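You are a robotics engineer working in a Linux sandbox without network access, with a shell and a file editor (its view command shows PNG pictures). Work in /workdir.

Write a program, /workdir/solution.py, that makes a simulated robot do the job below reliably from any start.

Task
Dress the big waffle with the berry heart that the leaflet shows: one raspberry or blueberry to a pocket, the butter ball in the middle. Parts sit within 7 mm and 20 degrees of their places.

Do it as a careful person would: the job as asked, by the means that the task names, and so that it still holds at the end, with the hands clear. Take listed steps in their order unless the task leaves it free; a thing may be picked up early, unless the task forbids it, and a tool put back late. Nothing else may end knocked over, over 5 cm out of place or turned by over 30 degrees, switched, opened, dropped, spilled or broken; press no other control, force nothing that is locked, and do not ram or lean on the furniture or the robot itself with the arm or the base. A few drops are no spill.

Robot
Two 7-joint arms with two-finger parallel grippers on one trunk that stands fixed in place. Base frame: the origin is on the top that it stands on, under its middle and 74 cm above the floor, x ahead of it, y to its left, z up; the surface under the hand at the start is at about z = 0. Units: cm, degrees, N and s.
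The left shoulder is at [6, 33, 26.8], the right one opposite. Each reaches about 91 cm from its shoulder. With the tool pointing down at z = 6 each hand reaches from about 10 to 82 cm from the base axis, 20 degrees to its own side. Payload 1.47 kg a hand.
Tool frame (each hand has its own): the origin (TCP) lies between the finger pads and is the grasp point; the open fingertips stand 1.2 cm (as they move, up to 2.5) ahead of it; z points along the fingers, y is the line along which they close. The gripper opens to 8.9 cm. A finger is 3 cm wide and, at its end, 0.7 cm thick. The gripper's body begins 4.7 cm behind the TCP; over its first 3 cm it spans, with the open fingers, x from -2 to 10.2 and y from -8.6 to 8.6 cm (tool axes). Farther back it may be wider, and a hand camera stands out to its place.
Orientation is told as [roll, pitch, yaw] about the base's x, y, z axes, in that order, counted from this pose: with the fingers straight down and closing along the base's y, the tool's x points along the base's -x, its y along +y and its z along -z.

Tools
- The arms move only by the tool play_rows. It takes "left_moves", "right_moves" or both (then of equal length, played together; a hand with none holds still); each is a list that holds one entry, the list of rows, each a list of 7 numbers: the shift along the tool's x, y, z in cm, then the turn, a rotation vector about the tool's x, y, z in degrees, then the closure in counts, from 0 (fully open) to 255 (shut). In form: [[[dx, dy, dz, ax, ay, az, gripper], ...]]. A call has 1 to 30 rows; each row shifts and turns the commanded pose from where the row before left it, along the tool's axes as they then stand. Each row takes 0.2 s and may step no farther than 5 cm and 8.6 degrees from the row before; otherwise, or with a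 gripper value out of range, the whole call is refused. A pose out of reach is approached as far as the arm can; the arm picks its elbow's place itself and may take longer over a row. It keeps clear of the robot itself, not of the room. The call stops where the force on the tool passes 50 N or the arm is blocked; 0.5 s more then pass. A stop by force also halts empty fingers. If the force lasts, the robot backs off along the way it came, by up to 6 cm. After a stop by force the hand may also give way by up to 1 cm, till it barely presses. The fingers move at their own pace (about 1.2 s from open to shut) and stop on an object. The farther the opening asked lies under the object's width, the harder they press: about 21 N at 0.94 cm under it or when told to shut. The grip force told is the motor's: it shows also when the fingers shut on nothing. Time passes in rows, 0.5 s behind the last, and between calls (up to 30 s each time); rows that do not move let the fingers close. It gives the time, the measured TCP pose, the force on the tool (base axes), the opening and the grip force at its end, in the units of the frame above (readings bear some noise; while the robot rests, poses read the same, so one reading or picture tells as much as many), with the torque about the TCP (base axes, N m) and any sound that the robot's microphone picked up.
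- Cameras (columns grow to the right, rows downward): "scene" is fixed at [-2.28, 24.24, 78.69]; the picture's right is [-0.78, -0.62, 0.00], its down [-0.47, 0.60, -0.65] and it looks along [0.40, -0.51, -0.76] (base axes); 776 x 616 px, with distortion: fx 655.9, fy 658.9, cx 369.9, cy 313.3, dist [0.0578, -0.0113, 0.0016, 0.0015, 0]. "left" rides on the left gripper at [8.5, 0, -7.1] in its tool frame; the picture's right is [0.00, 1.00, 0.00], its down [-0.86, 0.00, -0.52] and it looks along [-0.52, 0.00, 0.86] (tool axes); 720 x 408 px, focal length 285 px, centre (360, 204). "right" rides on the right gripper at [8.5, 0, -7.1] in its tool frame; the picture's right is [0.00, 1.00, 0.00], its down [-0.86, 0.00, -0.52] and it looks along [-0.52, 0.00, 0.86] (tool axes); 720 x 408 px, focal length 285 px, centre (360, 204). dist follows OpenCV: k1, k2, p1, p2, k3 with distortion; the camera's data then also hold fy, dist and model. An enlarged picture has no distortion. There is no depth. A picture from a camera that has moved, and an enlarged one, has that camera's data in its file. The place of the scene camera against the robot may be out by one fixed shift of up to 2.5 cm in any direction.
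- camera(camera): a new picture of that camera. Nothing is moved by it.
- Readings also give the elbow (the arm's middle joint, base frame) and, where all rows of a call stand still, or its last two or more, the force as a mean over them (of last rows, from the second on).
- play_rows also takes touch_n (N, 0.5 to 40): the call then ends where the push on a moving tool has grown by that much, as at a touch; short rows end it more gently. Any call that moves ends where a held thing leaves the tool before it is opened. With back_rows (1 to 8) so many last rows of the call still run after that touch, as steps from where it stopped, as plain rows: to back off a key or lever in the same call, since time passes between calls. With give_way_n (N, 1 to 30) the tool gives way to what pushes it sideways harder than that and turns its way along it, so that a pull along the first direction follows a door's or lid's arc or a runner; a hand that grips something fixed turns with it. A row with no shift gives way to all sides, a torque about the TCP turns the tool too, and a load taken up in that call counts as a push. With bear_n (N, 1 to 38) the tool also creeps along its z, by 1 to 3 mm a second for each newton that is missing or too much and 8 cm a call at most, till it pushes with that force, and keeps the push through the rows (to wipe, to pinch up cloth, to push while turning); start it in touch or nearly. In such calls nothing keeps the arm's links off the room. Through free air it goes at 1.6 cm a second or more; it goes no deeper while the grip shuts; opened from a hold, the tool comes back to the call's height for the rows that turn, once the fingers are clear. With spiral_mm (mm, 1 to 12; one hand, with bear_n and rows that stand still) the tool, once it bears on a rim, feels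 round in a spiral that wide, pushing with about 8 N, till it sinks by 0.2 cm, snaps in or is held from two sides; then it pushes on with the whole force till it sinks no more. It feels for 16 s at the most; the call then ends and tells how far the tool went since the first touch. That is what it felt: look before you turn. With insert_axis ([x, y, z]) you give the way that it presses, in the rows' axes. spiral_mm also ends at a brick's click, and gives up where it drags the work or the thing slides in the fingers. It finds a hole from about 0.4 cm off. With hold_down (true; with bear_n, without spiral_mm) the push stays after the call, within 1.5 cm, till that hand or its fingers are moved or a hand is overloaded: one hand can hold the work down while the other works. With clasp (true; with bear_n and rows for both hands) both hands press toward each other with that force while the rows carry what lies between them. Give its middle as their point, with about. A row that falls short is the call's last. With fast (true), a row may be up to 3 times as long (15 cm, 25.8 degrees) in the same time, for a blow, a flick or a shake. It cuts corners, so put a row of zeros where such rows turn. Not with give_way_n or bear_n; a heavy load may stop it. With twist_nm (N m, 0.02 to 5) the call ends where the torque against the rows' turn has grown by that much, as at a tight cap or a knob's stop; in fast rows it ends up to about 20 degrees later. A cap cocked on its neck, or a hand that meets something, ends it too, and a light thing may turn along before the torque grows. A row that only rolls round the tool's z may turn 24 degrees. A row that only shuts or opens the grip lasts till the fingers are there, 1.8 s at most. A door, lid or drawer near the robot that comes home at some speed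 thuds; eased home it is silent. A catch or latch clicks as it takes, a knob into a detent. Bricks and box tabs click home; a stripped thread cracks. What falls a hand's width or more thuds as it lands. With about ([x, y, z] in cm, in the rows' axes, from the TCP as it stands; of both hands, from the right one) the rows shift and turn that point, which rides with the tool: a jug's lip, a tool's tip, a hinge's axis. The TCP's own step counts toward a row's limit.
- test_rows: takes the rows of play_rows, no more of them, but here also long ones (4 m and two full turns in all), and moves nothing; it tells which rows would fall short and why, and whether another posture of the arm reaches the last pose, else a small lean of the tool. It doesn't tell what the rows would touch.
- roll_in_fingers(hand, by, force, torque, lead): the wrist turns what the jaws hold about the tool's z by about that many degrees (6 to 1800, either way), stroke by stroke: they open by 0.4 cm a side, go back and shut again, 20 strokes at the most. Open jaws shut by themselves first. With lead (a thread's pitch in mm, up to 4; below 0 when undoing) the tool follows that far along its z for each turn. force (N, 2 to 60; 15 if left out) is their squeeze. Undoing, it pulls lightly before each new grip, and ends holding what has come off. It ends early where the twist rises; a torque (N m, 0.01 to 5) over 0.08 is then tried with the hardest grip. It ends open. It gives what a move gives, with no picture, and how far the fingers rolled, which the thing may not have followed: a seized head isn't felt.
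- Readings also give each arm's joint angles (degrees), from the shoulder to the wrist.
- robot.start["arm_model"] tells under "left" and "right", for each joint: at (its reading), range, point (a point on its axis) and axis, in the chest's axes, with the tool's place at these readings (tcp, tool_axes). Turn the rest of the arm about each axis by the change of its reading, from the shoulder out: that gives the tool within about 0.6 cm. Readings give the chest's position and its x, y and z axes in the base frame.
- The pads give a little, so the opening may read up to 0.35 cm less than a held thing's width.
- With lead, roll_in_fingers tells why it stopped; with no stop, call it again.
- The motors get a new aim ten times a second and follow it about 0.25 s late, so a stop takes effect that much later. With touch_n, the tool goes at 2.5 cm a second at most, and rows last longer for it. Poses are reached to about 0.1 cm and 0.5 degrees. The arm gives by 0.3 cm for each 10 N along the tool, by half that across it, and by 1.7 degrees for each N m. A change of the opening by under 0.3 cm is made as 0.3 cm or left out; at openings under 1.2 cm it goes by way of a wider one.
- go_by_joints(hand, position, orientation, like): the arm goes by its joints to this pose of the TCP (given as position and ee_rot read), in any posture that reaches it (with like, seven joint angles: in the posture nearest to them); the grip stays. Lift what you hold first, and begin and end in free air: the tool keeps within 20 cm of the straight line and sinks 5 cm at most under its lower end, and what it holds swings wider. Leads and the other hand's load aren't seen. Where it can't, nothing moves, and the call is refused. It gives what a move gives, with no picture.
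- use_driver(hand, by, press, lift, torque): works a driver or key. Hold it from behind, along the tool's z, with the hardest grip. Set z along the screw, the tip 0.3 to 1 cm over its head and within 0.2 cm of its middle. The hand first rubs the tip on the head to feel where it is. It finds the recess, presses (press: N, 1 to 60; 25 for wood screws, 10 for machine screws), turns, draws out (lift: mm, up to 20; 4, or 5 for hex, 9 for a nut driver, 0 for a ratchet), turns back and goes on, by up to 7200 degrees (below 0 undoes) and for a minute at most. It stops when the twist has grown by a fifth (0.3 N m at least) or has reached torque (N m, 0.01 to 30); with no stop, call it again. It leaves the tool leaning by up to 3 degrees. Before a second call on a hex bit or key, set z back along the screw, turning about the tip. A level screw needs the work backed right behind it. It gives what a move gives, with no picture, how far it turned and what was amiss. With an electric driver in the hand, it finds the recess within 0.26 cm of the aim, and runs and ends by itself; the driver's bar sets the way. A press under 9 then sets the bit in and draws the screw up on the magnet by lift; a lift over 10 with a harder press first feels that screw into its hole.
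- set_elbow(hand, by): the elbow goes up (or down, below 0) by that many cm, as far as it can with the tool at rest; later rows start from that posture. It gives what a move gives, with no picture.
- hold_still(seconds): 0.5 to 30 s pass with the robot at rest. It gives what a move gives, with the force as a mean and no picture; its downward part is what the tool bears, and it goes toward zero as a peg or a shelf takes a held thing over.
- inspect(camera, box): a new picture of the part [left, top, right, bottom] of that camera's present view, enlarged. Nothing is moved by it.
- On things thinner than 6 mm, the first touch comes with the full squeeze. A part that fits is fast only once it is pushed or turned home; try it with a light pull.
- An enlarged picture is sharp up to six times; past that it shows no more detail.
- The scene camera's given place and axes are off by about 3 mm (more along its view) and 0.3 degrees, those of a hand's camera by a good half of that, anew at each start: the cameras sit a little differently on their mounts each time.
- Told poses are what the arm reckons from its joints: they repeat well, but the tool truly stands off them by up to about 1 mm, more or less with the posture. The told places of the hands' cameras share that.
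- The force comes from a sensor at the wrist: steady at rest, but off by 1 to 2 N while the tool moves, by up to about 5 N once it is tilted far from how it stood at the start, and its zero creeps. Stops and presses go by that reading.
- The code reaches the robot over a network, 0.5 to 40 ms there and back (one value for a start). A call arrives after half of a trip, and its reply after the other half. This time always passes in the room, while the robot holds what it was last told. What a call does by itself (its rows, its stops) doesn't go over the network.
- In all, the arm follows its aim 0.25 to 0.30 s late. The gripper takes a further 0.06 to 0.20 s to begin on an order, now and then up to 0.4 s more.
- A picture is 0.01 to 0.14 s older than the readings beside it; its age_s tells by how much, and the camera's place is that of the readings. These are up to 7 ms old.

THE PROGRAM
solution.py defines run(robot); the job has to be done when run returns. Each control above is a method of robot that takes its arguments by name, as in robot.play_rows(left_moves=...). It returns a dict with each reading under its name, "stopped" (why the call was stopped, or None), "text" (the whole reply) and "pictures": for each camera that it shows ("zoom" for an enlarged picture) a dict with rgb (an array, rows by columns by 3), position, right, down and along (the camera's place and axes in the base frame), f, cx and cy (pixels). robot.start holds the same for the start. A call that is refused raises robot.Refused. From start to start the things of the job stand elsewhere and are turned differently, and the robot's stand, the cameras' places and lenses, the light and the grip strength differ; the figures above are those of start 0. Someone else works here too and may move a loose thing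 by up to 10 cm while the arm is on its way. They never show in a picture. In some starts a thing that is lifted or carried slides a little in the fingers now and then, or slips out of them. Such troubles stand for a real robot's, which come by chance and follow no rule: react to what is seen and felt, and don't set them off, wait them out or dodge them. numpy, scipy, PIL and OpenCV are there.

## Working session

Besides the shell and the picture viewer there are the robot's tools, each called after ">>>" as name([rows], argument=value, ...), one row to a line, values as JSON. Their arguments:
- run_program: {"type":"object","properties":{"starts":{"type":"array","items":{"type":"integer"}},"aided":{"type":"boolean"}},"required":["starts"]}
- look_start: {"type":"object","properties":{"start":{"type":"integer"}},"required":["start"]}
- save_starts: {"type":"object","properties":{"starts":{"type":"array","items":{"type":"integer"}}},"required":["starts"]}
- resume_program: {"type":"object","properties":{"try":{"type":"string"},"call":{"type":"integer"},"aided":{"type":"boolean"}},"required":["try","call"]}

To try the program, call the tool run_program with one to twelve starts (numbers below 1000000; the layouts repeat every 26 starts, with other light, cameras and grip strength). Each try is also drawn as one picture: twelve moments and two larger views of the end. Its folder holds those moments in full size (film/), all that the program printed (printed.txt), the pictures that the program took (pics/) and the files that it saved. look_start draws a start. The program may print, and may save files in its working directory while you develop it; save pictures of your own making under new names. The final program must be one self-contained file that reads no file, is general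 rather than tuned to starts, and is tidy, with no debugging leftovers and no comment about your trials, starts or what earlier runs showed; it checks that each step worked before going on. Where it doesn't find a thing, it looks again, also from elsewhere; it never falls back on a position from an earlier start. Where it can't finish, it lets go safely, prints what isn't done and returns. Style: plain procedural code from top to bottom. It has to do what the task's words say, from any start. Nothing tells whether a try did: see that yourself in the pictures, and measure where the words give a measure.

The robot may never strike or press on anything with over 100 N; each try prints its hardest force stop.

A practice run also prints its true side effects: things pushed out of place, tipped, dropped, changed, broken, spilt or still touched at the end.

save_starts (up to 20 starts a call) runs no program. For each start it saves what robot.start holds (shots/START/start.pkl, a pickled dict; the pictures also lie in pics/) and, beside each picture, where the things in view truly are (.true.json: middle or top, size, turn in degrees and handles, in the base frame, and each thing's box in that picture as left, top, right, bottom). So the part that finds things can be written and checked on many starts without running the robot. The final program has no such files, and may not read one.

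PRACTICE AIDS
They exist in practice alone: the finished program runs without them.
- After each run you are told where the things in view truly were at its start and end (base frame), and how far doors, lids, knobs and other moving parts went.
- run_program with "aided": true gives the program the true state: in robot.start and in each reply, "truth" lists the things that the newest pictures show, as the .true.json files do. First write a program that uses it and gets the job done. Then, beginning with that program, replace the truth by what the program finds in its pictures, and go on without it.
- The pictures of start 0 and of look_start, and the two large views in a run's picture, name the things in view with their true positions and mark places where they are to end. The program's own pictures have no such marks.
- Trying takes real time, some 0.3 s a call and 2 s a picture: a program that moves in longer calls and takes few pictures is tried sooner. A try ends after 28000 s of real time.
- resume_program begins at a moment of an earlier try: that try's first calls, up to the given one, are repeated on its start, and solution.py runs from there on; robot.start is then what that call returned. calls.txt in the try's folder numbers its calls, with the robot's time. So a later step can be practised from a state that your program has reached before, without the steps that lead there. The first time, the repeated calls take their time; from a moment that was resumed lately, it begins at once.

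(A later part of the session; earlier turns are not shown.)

View /workdir/v/s.png

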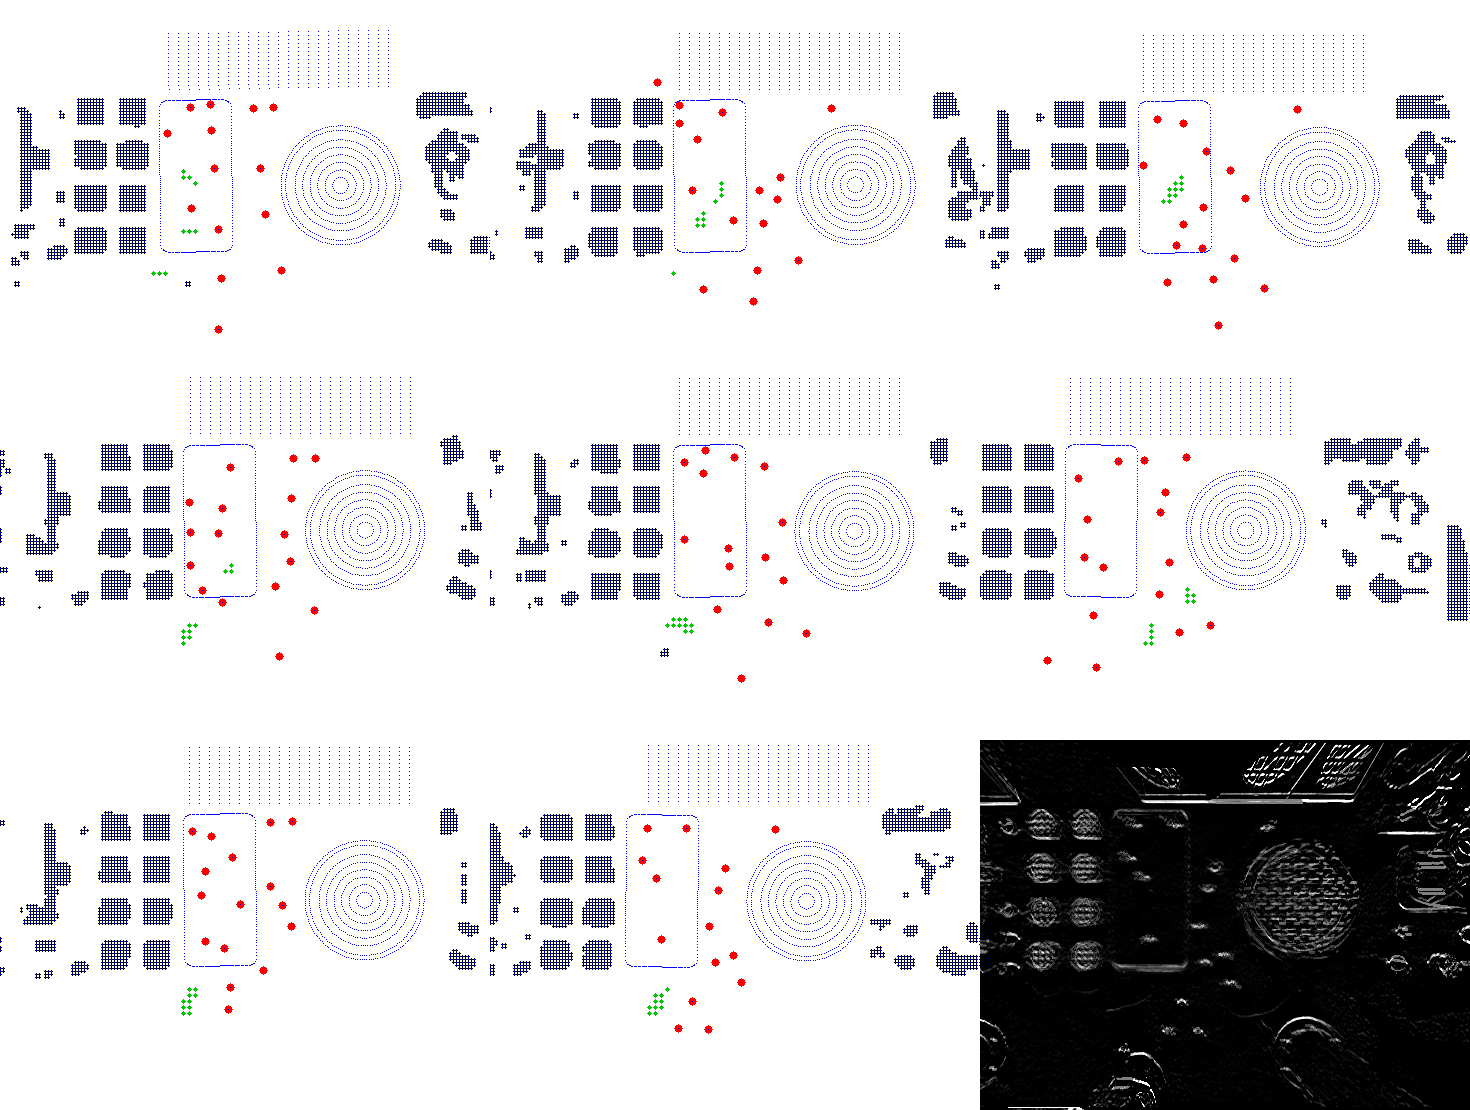

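```bash
cd /workdir && ls && cat mk.sh && cat p1_motion.py
```

```text
__pycache__
body.py
dbg.py
dev.py
final.py
lib.py
mk.sh
mont.py
p1_motion.py
p2_vision.py
p2b_axis.py
p3_plan.py
p4_job.py
pics
runs
shots
solution.py
start0
t1.py
t10.py
t11.py
t2.py
t3.py
t4.py
t5.py
t6.py
t7.py
t8.py
t9.py
v
wdata.pkl
#!/bin/bash
cat p1_motion.py p2_vision.py p2b_axis.py p3_plan.py p4_job.py > final.py
if [ "$1" = final ]; then cp final.py solution.py; else cat final.py dbg.py > solution.py; fi
python3 -m py_compile solution.py && wc -l solution.py
import cv2
import numpy as np
from scipy.ndimage import map_coordinates
from scipy.optimize import least_squares, minimize
from scipy.spatial.distance import cdist
from scipy.spatial.transform import Rotation

# ---------------------------------------------------------------- the arm
# A pose is (tip, yaw, lean): the point between the fingertips, the hand's heading, and
# how far its body leans toward that heading (a turn about the closing line).
DOWN = np.diag([-1.0, 1.0, -1.0])
TIP = 2.48                        # fingertips ahead of the TCP, jaws nearly shut
BASE = np.array([6.0, -33.0])     # the right arm's base axis
AJAR = 170                        # closure that leaves 3 cm between the fingers
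HUB = (np.array([28.0, -18.0, 12.0]), 30.0, 0.0)
# Joint angles that lead, high over the table, into the posture with the wrist turned
# outward. In it the hand comes close to the arm's own base, whatever its heading.
POSTURES = ([-20, -45, 15, 125, 75, 90, 40], [-25, -25, 65, 112, 150, -40, 30],
            [-75, 22, 120, 135, 157, -58, 30])

state = {}


def call(robot, control, **arguments):
    state['reply'] = getattr(robot, control)(**arguments)
    return state['reply']


def axes(yaw, lean, roll=0.0):
    return Rotation.from_euler('xyz', [roll, lean, yaw], degrees=True).as_matrix() @ DOWN


def tool_frame(hand='right'):
    roll, lean, yaw = state['reply'][hand + '_ee_rot']
    return np.array(state['reply'][hand + '_position'], float), axes(yaw, lean, roll)


def polar(point):
    x, y = np.asarray(point)[:2] - BASE
    return np.hypot(x, y), np.degrees(np.arctan2(y, x))


def within_wrist(yaw, point):
    """The same heading, counted within the one turn that the wrist has at that point."""
    middle = polar(point)[1] + 32
    return (yaw - middle + 180) % 360 - 180 + middle


def present_pose():
    tcp, frame = tool_frame()
    tip = tcp + TIP * frame[:, 2]
    _, lean, yaw = state['reply']['right_ee_rot']
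    return tip, within_wrist(yaw, tip), lean


def between(start, end, step, turn):
    """Poses from start to end; long ways go round the arm's base instead of across it."""
    (a, yaw_a, lean_a), (b, yaw_b, lean_b) = start, end
    (radius_a, angle_a), (radius_b, angle_b) = polar(a), polar(b)
    swing = np.radians(angle_b - angle_a)
    length = np.linalg.norm([swing * max(radius_a, radius_b), radius_b - radius_a, b[2] - a[2]])
    twist = np.hypot(yaw_b - yaw_a, lean_b - lean_a)
    count = int(np.ceil(max((length + np.radians(twist) * TIP) / step, twist / turn, 1)))
    poses = []
    for t in np.arange(1, count + 1) / count:
        tip = a + t * (b - a)
        if length > 10:
            angle = np.radians(angle_a) + t * swing
            radius = radius_a + t * (radius_b - radius_a)
            tip[:2] = BASE + radius * np.array([np.cos(angle), np.sin(angle)])
        poses.append((tip, yaw_a + t * (yaw_b - yaw_a), lean_a + t * (lean_b - lean_a)))
    return poses


def rows_through(route, step, turn, hand='right'):
    tcp, frame = tool_frame(hand)
    rows, last = [], present_pose()
    for pose in route:
        for tip, yaw, lean in between(last, pose, step, turn):
            new_frame = axes(yaw, lean)
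            new_tcp = tip - TIP * new_frame[:, 2]
            rotation = Rotation.from_matrix(frame.T @ new_frame).as_rotvec(degrees=True)
            rows.append([*(frame.T @ (new_tcp - tcp)).tolist(), *rotation.tolist(), state['closure']])
            tcp, frame = new_tcp, new_frame
        last = pose
    return rows


def move(robot, route, step=4.5, **options):
    """Goes through the poses of the route. Returns why it was stopped, or None."""
    rows = rows_through(route, step, 7.5) + [[0] * 6 + [state['closure']]]
    for first in range(0, len(rows), 30):
        reply = call(robot, 'play_rows', right_moves=[rows[first:first + 30]], **options)
        if reply['stopped']:
            return reply['stopped']
    return None


def in_reach(robot, route):
    rows = rows_through(route, 14, 45)
    return 'every row is in reach' in robot.test_rows(right_moves=[rows])['text']


def set_jaws(robot, closure):
    state['closure'] = closure
    return call(robot, 'play_rows', right_moves=[[[0] * 6 + [closure]]])


def park_left_arm(robot):
    tcp, frame = tool_frame('left')
    way = frame.T @ (np.array([30.0, 45.0, 32.0]) - tcp)
    count = int(np.linalg.norm(way) / 4.5) + 1
    call(robot, 'play_rows', left_moves=[[[*(way / count).tolist(), 0, 0, 0, 0]] * count])


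def tool_at(model, joints):
    """The TCP and the tool's axes at these joint angles."""
    tcp, frame = np.array(model['tcp']), np.array(model['tool_axes']).T
    for i in reversed(range(7)):
        turn = Rotation.from_rotvec(np.array(model['axis'][i]) * (joints[i] - model['at'][i]), degrees=True)
        tcp, frame = turn.apply(tcp - model['point'][i]) + model['point'][i], turn.as_matrix() @ frame
    return tcp + state['reply']['chest position'], frame


def turn_wrist_outward(robot):
    for goal in np.array(POSTURES, float):
        start = np.array(state['reply']['right_joint angles'])
        count = int(np.abs(goal - start).max() / 55) + 1
        for joints in np.linspace(start, goal, count + 1)[1:]:
            tcp, frame = tool_at(robot.start['arm_model']['right'], joints)
            call(robot, 'go_by_joints', hand='right', position=tcp.tolist(), like=joints.tolist(),
                 orientation=Rotation.from_matrix(frame @ DOWN).as_euler('xyz', degrees=True).tolist())
```

```bash
cd /workdir && cat p2_vision.py
```

```text
# ---------------------------------------------------------------- seeing the parts
# radius, height of the middle when it stands, closure for a light grip
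KINDS = {'butter ball': (0.92, 0.90, 209), 'blueberry': (0.79, 0.75, 215), 'raspberry': (0.93, 1.00, 210)}
# What the fingers hide of the hand camera's picture (pixels).
FINGERS = np.array([(292, 228), (428, 228), (445, 262), (480, 322), (600, 410), (120, 410), (240, 322),
                    (275, 262)], np.int32)


def table_white(pictures):
    """The colour of the lit table, from the bright surfaces that fill most of these pictures."""
    pixels = np.concatenate([p['rgb'][:220:4, ::4].reshape(-1, 3) for p in pictures]).astype(float) + 1
    pixels = pixels[pixels.max(1) < 250]
    pixels = pixels[pixels[:, 1] >= np.median(pixels[:, 1])]
    return (np.median(pixels / pixels[:, 1:2], axis=0) * np.median(pixels[:, 1])).astype(np.float32)


def make_view(picture, blur=0.9):
    """A picture's camera, and its redness and blueness: log ratios that shade changes little."""
    rgb = cv2.GaussianBlur(picture['rgb'].astype(np.float32), (0, 0), blur) / state['white'] + 0.025
    view = {'rgb': picture['rgb'], 'red': np.log(rgb[..., 0] / rgb[..., 1]),
            'blue': np.log(rgb[..., 2] / rgb[..., 1]), 'light': rgb[..., 1],
            'f': picture['f'], 'centre': np.array([picture['cx'], picture['cy']]) - 0.5,
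            'told': (np.array(picture['position'], float),
                     np.array([picture['right'], picture['down'], picture['along']], float).T),
            'free': np.ones(rgb.shape[:2], np.uint8)}
    cv2.fillPoly(view['free'], [FINGERS], 0)
    return mount(view, state['mount'])


def mount(view, error):
    """Corrects a view for the shift and turn with which the camera sits on its mount."""
    position, frame = view['told']
    view['eye'] = position + frame @ error[:3]
    view['axes'] = frame @ Rotation.from_rotvec(error[3:], degrees=True).as_matrix()
    return view


def project(view, points):
    local = (np.asarray(points, float) - view['eye']) @ view['axes']
    return view['centre'] + view['f'] * local[..., :2] / np.maximum(local[..., 2:], 1e-3)


def sample(view, image, points):
    """The image's values where these points show; nan where they are hidden or outside."""
    pixels = project(view, points).reshape(-1, 2)
    height, width = image.shape
    column, row = np.clip(np.rint(pixels), 0, [width - 1, height - 1]).astype(int).T
    values = map_coordinates(image, pixels.T[::-1], output=float, order=1, cval=np.nan)
    return np.where(view['free'][row, column], values, np.nan).reshape(np.shape(points)[:-1])


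def colour_margin(view, kind):
    """Above 0 where a pixel has the colour of that kind."""
    red, blue = view['red'], view['blue']
    if kind == 'raspberry':
        return np.minimum(red + 0.6 * blue - 0.36, red - 0.36)
    if kind == 'blueberry':
        gloom = np.clip(np.log(0.3 / view['light']), 0, 0.9)
        return np.minimum(blue + 0.9 * red, blue - 0.7 * red) - 0.11 + 0.17 * gloom
    return np.minimum(np.minimum(-0.27 - blue, blue + 1.0), -3 * (red + 0.3 * blue))


def fit_cone(rays, slack):
    """The cone that most of these unit rays lie on: axis, half angle, and which rays do."""
    picks = np.random.default_rng(0).integers(len(rays), size=(60, 2))
    triples = (picks[:, :1] + np.arange(3) * (len(rays) // 10 + picks[:, 1:] // 4)) % len(rays)
    normals = np.linalg.pinv(rays[triples]).sum(2)
    normals /= np.linalg.norm(normals, axis=1, keepdims=True)
    angles = np.arccos(np.clip(normals @ rays.T, -1, 1))
    near = np.abs(angles - angles[np.arange(60), triples[:, 0], None]) < slack
    on = near[near.sum(1).argmax()]
    for _ in range(3):
        axis = np.linalg.lstsq(rays[on], np.ones(on.sum()), rcond=None)[0]
        axis /= np.linalg.norm(axis)
        angle = np.arccos(np.clip(rays @ axis, -1, 1))
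        half = angle[on].mean()
        on = np.abs(angle - half) <= max(slack, np.abs(angle - half)[on].min())
    return axis, half, on


def find_balls(view, kind, held=False):
    """Round patches of that kind's colour: their direction in the camera's axes, and distance."""
    margin = colour_margin(view, kind)
    mask = cv2.morphologyEx((margin > 0).astype(np.uint8), cv2.MORPH_OPEN, np.ones((3, 3), np.uint8))
    usable = cv2.erode(view['free'] | held, np.ones((3, 3), np.uint8), borderValue=0)
    balls = []
    for contour in cv2.findContours(mask & (view['free'] | held), cv2.RETR_LIST, cv2.CHAIN_APPROX_NONE)[0]:
        area = -cv2.contourArea(contour, oriented=True)
        pixels = contour[:, 0]
        pixels = pixels[usable[pixels[:, 1], pixels[:, 0]] > 0]
        rays = np.c_[(pixels - view['centre']) / view['f'], np.ones(len(pixels))]
        rays /= np.linalg.norm(rays, axis=1, keepdims=True)
        size = min(np.sqrt(max(area, 0) / np.pi), 0.08 * view['f'])
        for _ in range(10 if area > 30 else 0):
            if len(rays) < 2.2 * size + 8:
                break
            axis, half, on = fit_cone(rays, (0.75 + 0.035 * size) / view['f'])
            across = np.cross(axis, [0, 1, 0])
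            across = np.array([across, np.cross(axis, across)]) / np.linalg.norm(across)
            sectors = np.arctan2(*(across @ rays[on].T)) * 6 / np.pi
            outline = len(np.unique(np.floor(sectors))) / 12
            rays = rays[~on]
            turn = np.arange(12) * np.pi / 6
            ring = axis + 0.6 * np.tan(half) * np.c_[np.cos(turn), np.sin(turn)] @ across
            inside = np.vstack([ring, axis, axis])
            spots = view['centre'] + view['f'] * inside[:, :2] / inside[:, 2:]
            filled = (map_coordinates(margin, spots.T[::-1], order=1, cval=1) > 0).mean()
            if outline >= 0.5 and filled > 0.86 and half * view['f'] > 3:
                distance = KINDS[kind][0] / np.sin(half + 0.8 / view['f'])
                tint = map_coordinates(view['blue'] - view['red'], spots.T[::-1], order=1, mode='nearest')
                balls.append({'view': view, 'ray': axis, 'distance': distance, 'outline': outline,
                              'vivid': abs(tint.mean()) > 0.17})
    return balls


def direction(ball):
    return ball['view']['axes'] @ ball['ray']


def meeting_point(balls):
    across = [np.eye(3) - np.outer(direction(b), direction(b)) for b in balls]
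    return np.linalg.lstsq(sum(across), sum(a @ b['view']['eye'] for a, b in zip(across, balls)), rcond=None)[0]


def agrees(ball, point, slack=0.55):
    way = point - ball['view']['eye']
    along = way @ direction(ball)
    return np.linalg.norm(way - along * direction(ball)) < slack and 0.78 < along / ball['distance'] < 1.22


def triangulate(views, kind):
    """Parts of that kind that two or more views agree on, in place and size, low over the table."""
    balls = [ball for view in views for ball in find_balls(view, kind)]
    found = []
    for i, first in enumerate(balls):
        for second in balls[:i]:
            if first['view'] is second['view'] or direction(first) @ direction(second) > 0.985:
                continue
            point = meeting_point([first, second])
            if 0.1 < point[2] < 5.6 and agrees(first, point) and agrees(second, point):
                found.append([k for k, ball in enumerate(balls) if agrees(ball, point)])
    parts, used = [], set()
    for group in sorted(found, key=lambda group: -sum(balls[k]['outline'] for k in group)):
        if not used & set(group):
            used |= set(group)
            sightings = [balls[k] for k in group]
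            point = meeting_point(sightings)
            new = all(np.linalg.norm(point - part['at']) > 1.3 for part in parts)
            if new and any(ball['vivid'] for ball in sightings):
                parts.append({'kind': kind, 'at': point, 'sightings': sightings})
    return parts


def likeness(view, kind):
    return np.clip(colour_margin(view, kind) / (0.2 if kind == 'raspberry' else 0.1), -1, 1)


def best_fit(view, kind, places, held=False):
    """The place at which a part's outline fits the picture best, and how well (1 is clean)."""
    way = places - view['eye']
    first = np.cross(way, view['axes'][:, 1])
    second = np.cross(way, first)
    first, second = (v / np.linalg.norm(v, axis=1, keepdims=True) for v in (first, second))
    turn = np.arange(20)[:, None, None] * np.pi / 10
    spokes = KINDS[kind][0] * (np.cos(turn) * first + np.sin(turn) * second)
    rings = places + np.multiply.outer([0.5, 0.78, 0.92, 1.08, 1.22], spokes)
    values = sample(dict(view, free=view['free'] | held), likeness(view, kind), rings)
    scores = np.array([1, 1, 1, -1.5, -1.5]) @ np.nan_to_num(values).mean(1) / 6
    return places[scores.argmax()], scores.max()


def flat_grid(centre, reach, step):
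    offsets = np.arange(-reach, reach + step / 2, step)
    return centre + np.array([(x, y, 0) for x in offsets for y in offsets])


def pinpoint(view, kind, guess, reach=0.9):
    """Where, at the guessed height, a part shows near the guess; None if it doesn't."""
    place, _ = best_fit(view, kind, flat_grid(guess, reach, 0.1))
    place, score = best_fit(view, kind, flat_grid(place, 0.1, 0.025))
    return place if score > 0.3 else None


# ---------------------------------------------------------------- seeing the table
CELL = 0.2
MAP = np.stack(np.meshgrid(np.arange(-6, 68, CELL), np.arange(-66, 32, CELL), indexing='ij'), -1)
WAFFLE_RADIUS, WAFFLE_TOP, POCKET_FLOOR, PITCH = 9.5, 3.2, 2.4, 2.7
PLATE_RADIUS, PLATE_FLOOR, PLATE_RIM = 12.0, 0.6, 1.6
TRAY_HALF, TRAY_CORNER, TRAY_FLOOR, TRAY_RIM = np.array([15.5, 7.5]), 2.0, 0.4, 1.1
LEAFLET_HALF, LEAFLET_SLOPE = 21.0, 0.4


def at_height(xy, z):
    return np.concatenate([xy, np.broadcast_to(z, np.shape(xy)[:-1])[..., None]], -1)


def to_local(place, xy):
    """Table coordinates in the axes of a thing that stands at place = (x, y, degrees)."""
    cos, sin = np.cos(np.radians(place[2])), np.sin(np.radians(place[2]))
    return (np.asarray(xy)[..., :2] - place[:2]) @ np.array([[cos, -sin], [sin, cos]])


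def to_table(place, uv):
    return to_local(np.array([0, 0, -place[2]]), uv) + place[:2]


def from_above(views, feature, z):
    return np.array([sample(view, feature(view), at_height(MAP, z)) for view in views])


def mean_seen(values):
    return np.nansum(values, 0) / np.maximum(np.isfinite(values).sum(0), 1)


def match(image, template, reach, angles, allowed=True):
    """The place (x, y, degrees) at which the template fits the map best, and the score."""
    offsets = np.arange(-round(reach / CELL), round(reach / CELL) + 1) * CELL
    patch = np.stack(np.meshgrid(offsets, offsets, indexing='ij'), -1)
    best = None, -np.inf
    for angle in angles:
        kernel = template(to_local(np.array([0, 0, angle]), patch)).astype(np.float32)
        scores = cv2.filter2D(np.nan_to_num(image).astype(np.float32), -1, kernel / np.abs(kernel).sum(),
                              borderType=cv2.BORDER_CONSTANT)
        scores = np.where(allowed, scores, -np.inf)
        if scores.max() > best[1]:
            best = np.array([*MAP.reshape(-1, 2)[scores.argmax()], angle]), scores.max()
    return best


def outside_tray(uv):
    """The distance from the tray's outline; below 0 inside it."""
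    beyond = np.abs(uv) - TRAY_HALF + TRAY_CORNER
    return np.linalg.norm(np.maximum(beyond, 0), axis=-1) + np.minimum(beyond.max(-1), 0) - TRAY_CORNER


def find_tray(views):
    """The tray is a cooler white than the table."""
    def template(uv):
        distance = outside_tray(uv)
        return np.where(np.abs(distance) < 1.2, -np.tanh(distance / 0.1), 0)

    cool = np.fmax.reduce(from_above(views, lambda v: v['blue'] - v['red'], TRAY_RIM - 0.2))
    cool = np.clip(cool - 0.05, -0.05, 0.05) / 0.05
    place, _ = match(cool, template, 19, range(-90, 90, 4))
    place, score = match(cool, template, 19, place[2] + np.arange(-3, 3.1, 0.75))
    return place if score > 0.3 else None


def find_leaflet(views, waffle):
    """The leaflet's foot shows as a long, thin, dark line behind the waffle."""
    def dark_line(light):
        return np.clip(np.minimum(np.roll(light, 3, 0), np.roll(light, -3, 0)) / light - 1, 0, 0.15) / 0.15

    lines = mean_seen(np.array([dark_line(m) for m in from_above(views, lambda v: v['light'], 0.1)]))
    behind = (MAP[..., 0] > waffle[0] + PLATE_RADIUS) & (np.abs(MAP[..., 1] - waffle[1]) < 28)
    return match(lines, lambda uv: (np.abs(uv[..., 0]) < 0.25) & (np.abs(uv[..., 1]) < LEAFLET_HALF), 22,
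                 np.arange(-12, 12.1, 1), behind)[0]


def part_coloured(view):
    return np.maximum.reduce([colour_margin(view, kind) for kind in KINDS]) > 0


def find_waffle(views):
    """A golden disc in a blue ring, then the grid of its pockets."""
    def golden_or_blue(view):
        return 1.0 * ((view['blue'] < -0.4) | part_coloured(view)) - 1.0 * (view['red'] < -0.17)

    def template(uv):
        radius = np.linalg.norm(uv, axis=-1)
        return 1.0 * (radius < WAFFLE_RADIUS - 0.4) - 2.5 * (np.abs(radius - WAFFLE_RADIUS - 1.3) < 0.8)

    place, score = match(mean_seen(from_above(views, golden_or_blue, 2.2)), template, 13, [0])
    if score < 0.4:
        return None
    nearest = sorted(views, key=lambda view: -np.isfinite(pocket_pattern(view, place)[1]).sum()
                     / np.linalg.norm(view['eye'][:2] - place[:2] + 1e-6).clip(12))
    return fit_pockets(nearest[0], place, range(-45, 45, 2))


def pocket_pattern(view, place):
    """Points on the waffle's top and how much paler than the ridges they look."""
    grid = flat_grid(at_height(place[:2], WAFFLE_TOP), 8.4, 0.12).reshape(141, 141, 3)
    covered = cv2.dilate(cv2.morphologyEx(part_coloured(view).astype(np.uint8), cv2.MORPH_OPEN, np.ones((5, 5))),
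                         np.ones((7, 7)))
    red = sample(view, np.where((covered > 0) | (view['blue'] > -0.3), np.nan, view['red']), grid)
    red[np.linalg.norm(grid[..., :2] - place[:2], axis=-1) > 8.4] = np.nan
    weight, total = (cv2.GaussianBlur(a, (0, 0), 14) for a in (np.isfinite(red) * 1.0, np.nan_to_num(red)))
    return grid, total / np.maximum(weight, 1e-6) - red


def fit_pockets(view, guess, angles):
    """The waffle's middle pocket and its grid's turn, within half a pocket of the guess."""
    grid, pale = pocket_pattern(view, guess)
    top, pale = grid[np.isfinite(pale)], pale[np.isfinite(pale)]
    if len(top) < 3000:
        return None
    floor = top + (top - view['eye']) * (WAFFLE_TOP - POCKET_FLOOR) / (view['eye'][2] - WAFFLE_TOP)

    def waves(angle):
        return pale @ np.exp(2j * np.pi * to_local(np.array([*guess[:2], angle]), (top + floor) / 2) / PITCH)

    def misfit(place):
        pocket = np.rint(to_local(place, top) / PITCH) * PITCH
        inside = np.minimum(1.06 - np.abs(to_local(place, top) - pocket), 0.88 - np.abs(to_local(place, floor) - pocket))
        return -np.corrcoef(np.tanh(inside.min(1) / 0.12), pale)[0, 1]

    angle = max(angles, key=lambda angle: np.abs(waves(angle)).sum())
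    start = np.array([*to_table(np.array([*guess[:2], angle]), np.angle(waves(angle)) * PITCH / 2 / np.pi), angle])
    result = minimize(misfit, start, method='Nelder-Mead', options={
        'initial_simplex': start + np.vstack([np.zeros(3), np.diag([0.15, 0.15, 1.0])]), 'xatol': 0.01, 'fatol': 1e-3})
    state['fit'] = -result.fun
    return result.x if result.fun < -0.5 else None


def ground_height(world, xy):
    """The height of the table, the tray's floor or the plate at that spot."""
    radius = np.linalg.norm(xy[:2] - world['waffle'][:2])
    if radius < PLATE_RADIUS:
        return np.interp(radius, [WAFFLE_RADIUS, PLATE_RADIUS], [PLATE_FLOOR, PLATE_RIM])
    on_tray = world['tray'] is not None and outside_tray(to_local(world['tray'], xy)) < 0
    return TRAY_FLOOR if on_tray else 0.0


def standing_height(world, part):
    return ground_height(world, part['at']) + KINDS[part['kind']][1]


def find_mount_error(world, views):
    """The camera's error on its mount with which the sight lines of the standing parts meet best."""
    groups = [([b for b in part['sightings'] if b['outline'] > 0.9], standing_height(world, part))
              for part in world['parts']]

    def misses(error):
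        for view in views:
            mount(view, error)
        result = [error / 0.18]
        for balls, height in groups:
            if len(balls) > 1:
                spots = np.array([b['view']['eye'][:2] + direction(b)[:2] / direction(b)[2]
                                  * (height - b['view']['eye'][2]) for b in balls])
                weights = np.array([[direction(b)[2] ** 2] for b in balls])
                result.append(((spots - (spots * weights).sum(0) / weights.sum()) * weights).ravel() / 0.06)
        return np.concatenate(result)

    error = least_squares(misses, np.zeros(6), loss='soft_l1').x
    misses(error)
    return error
```

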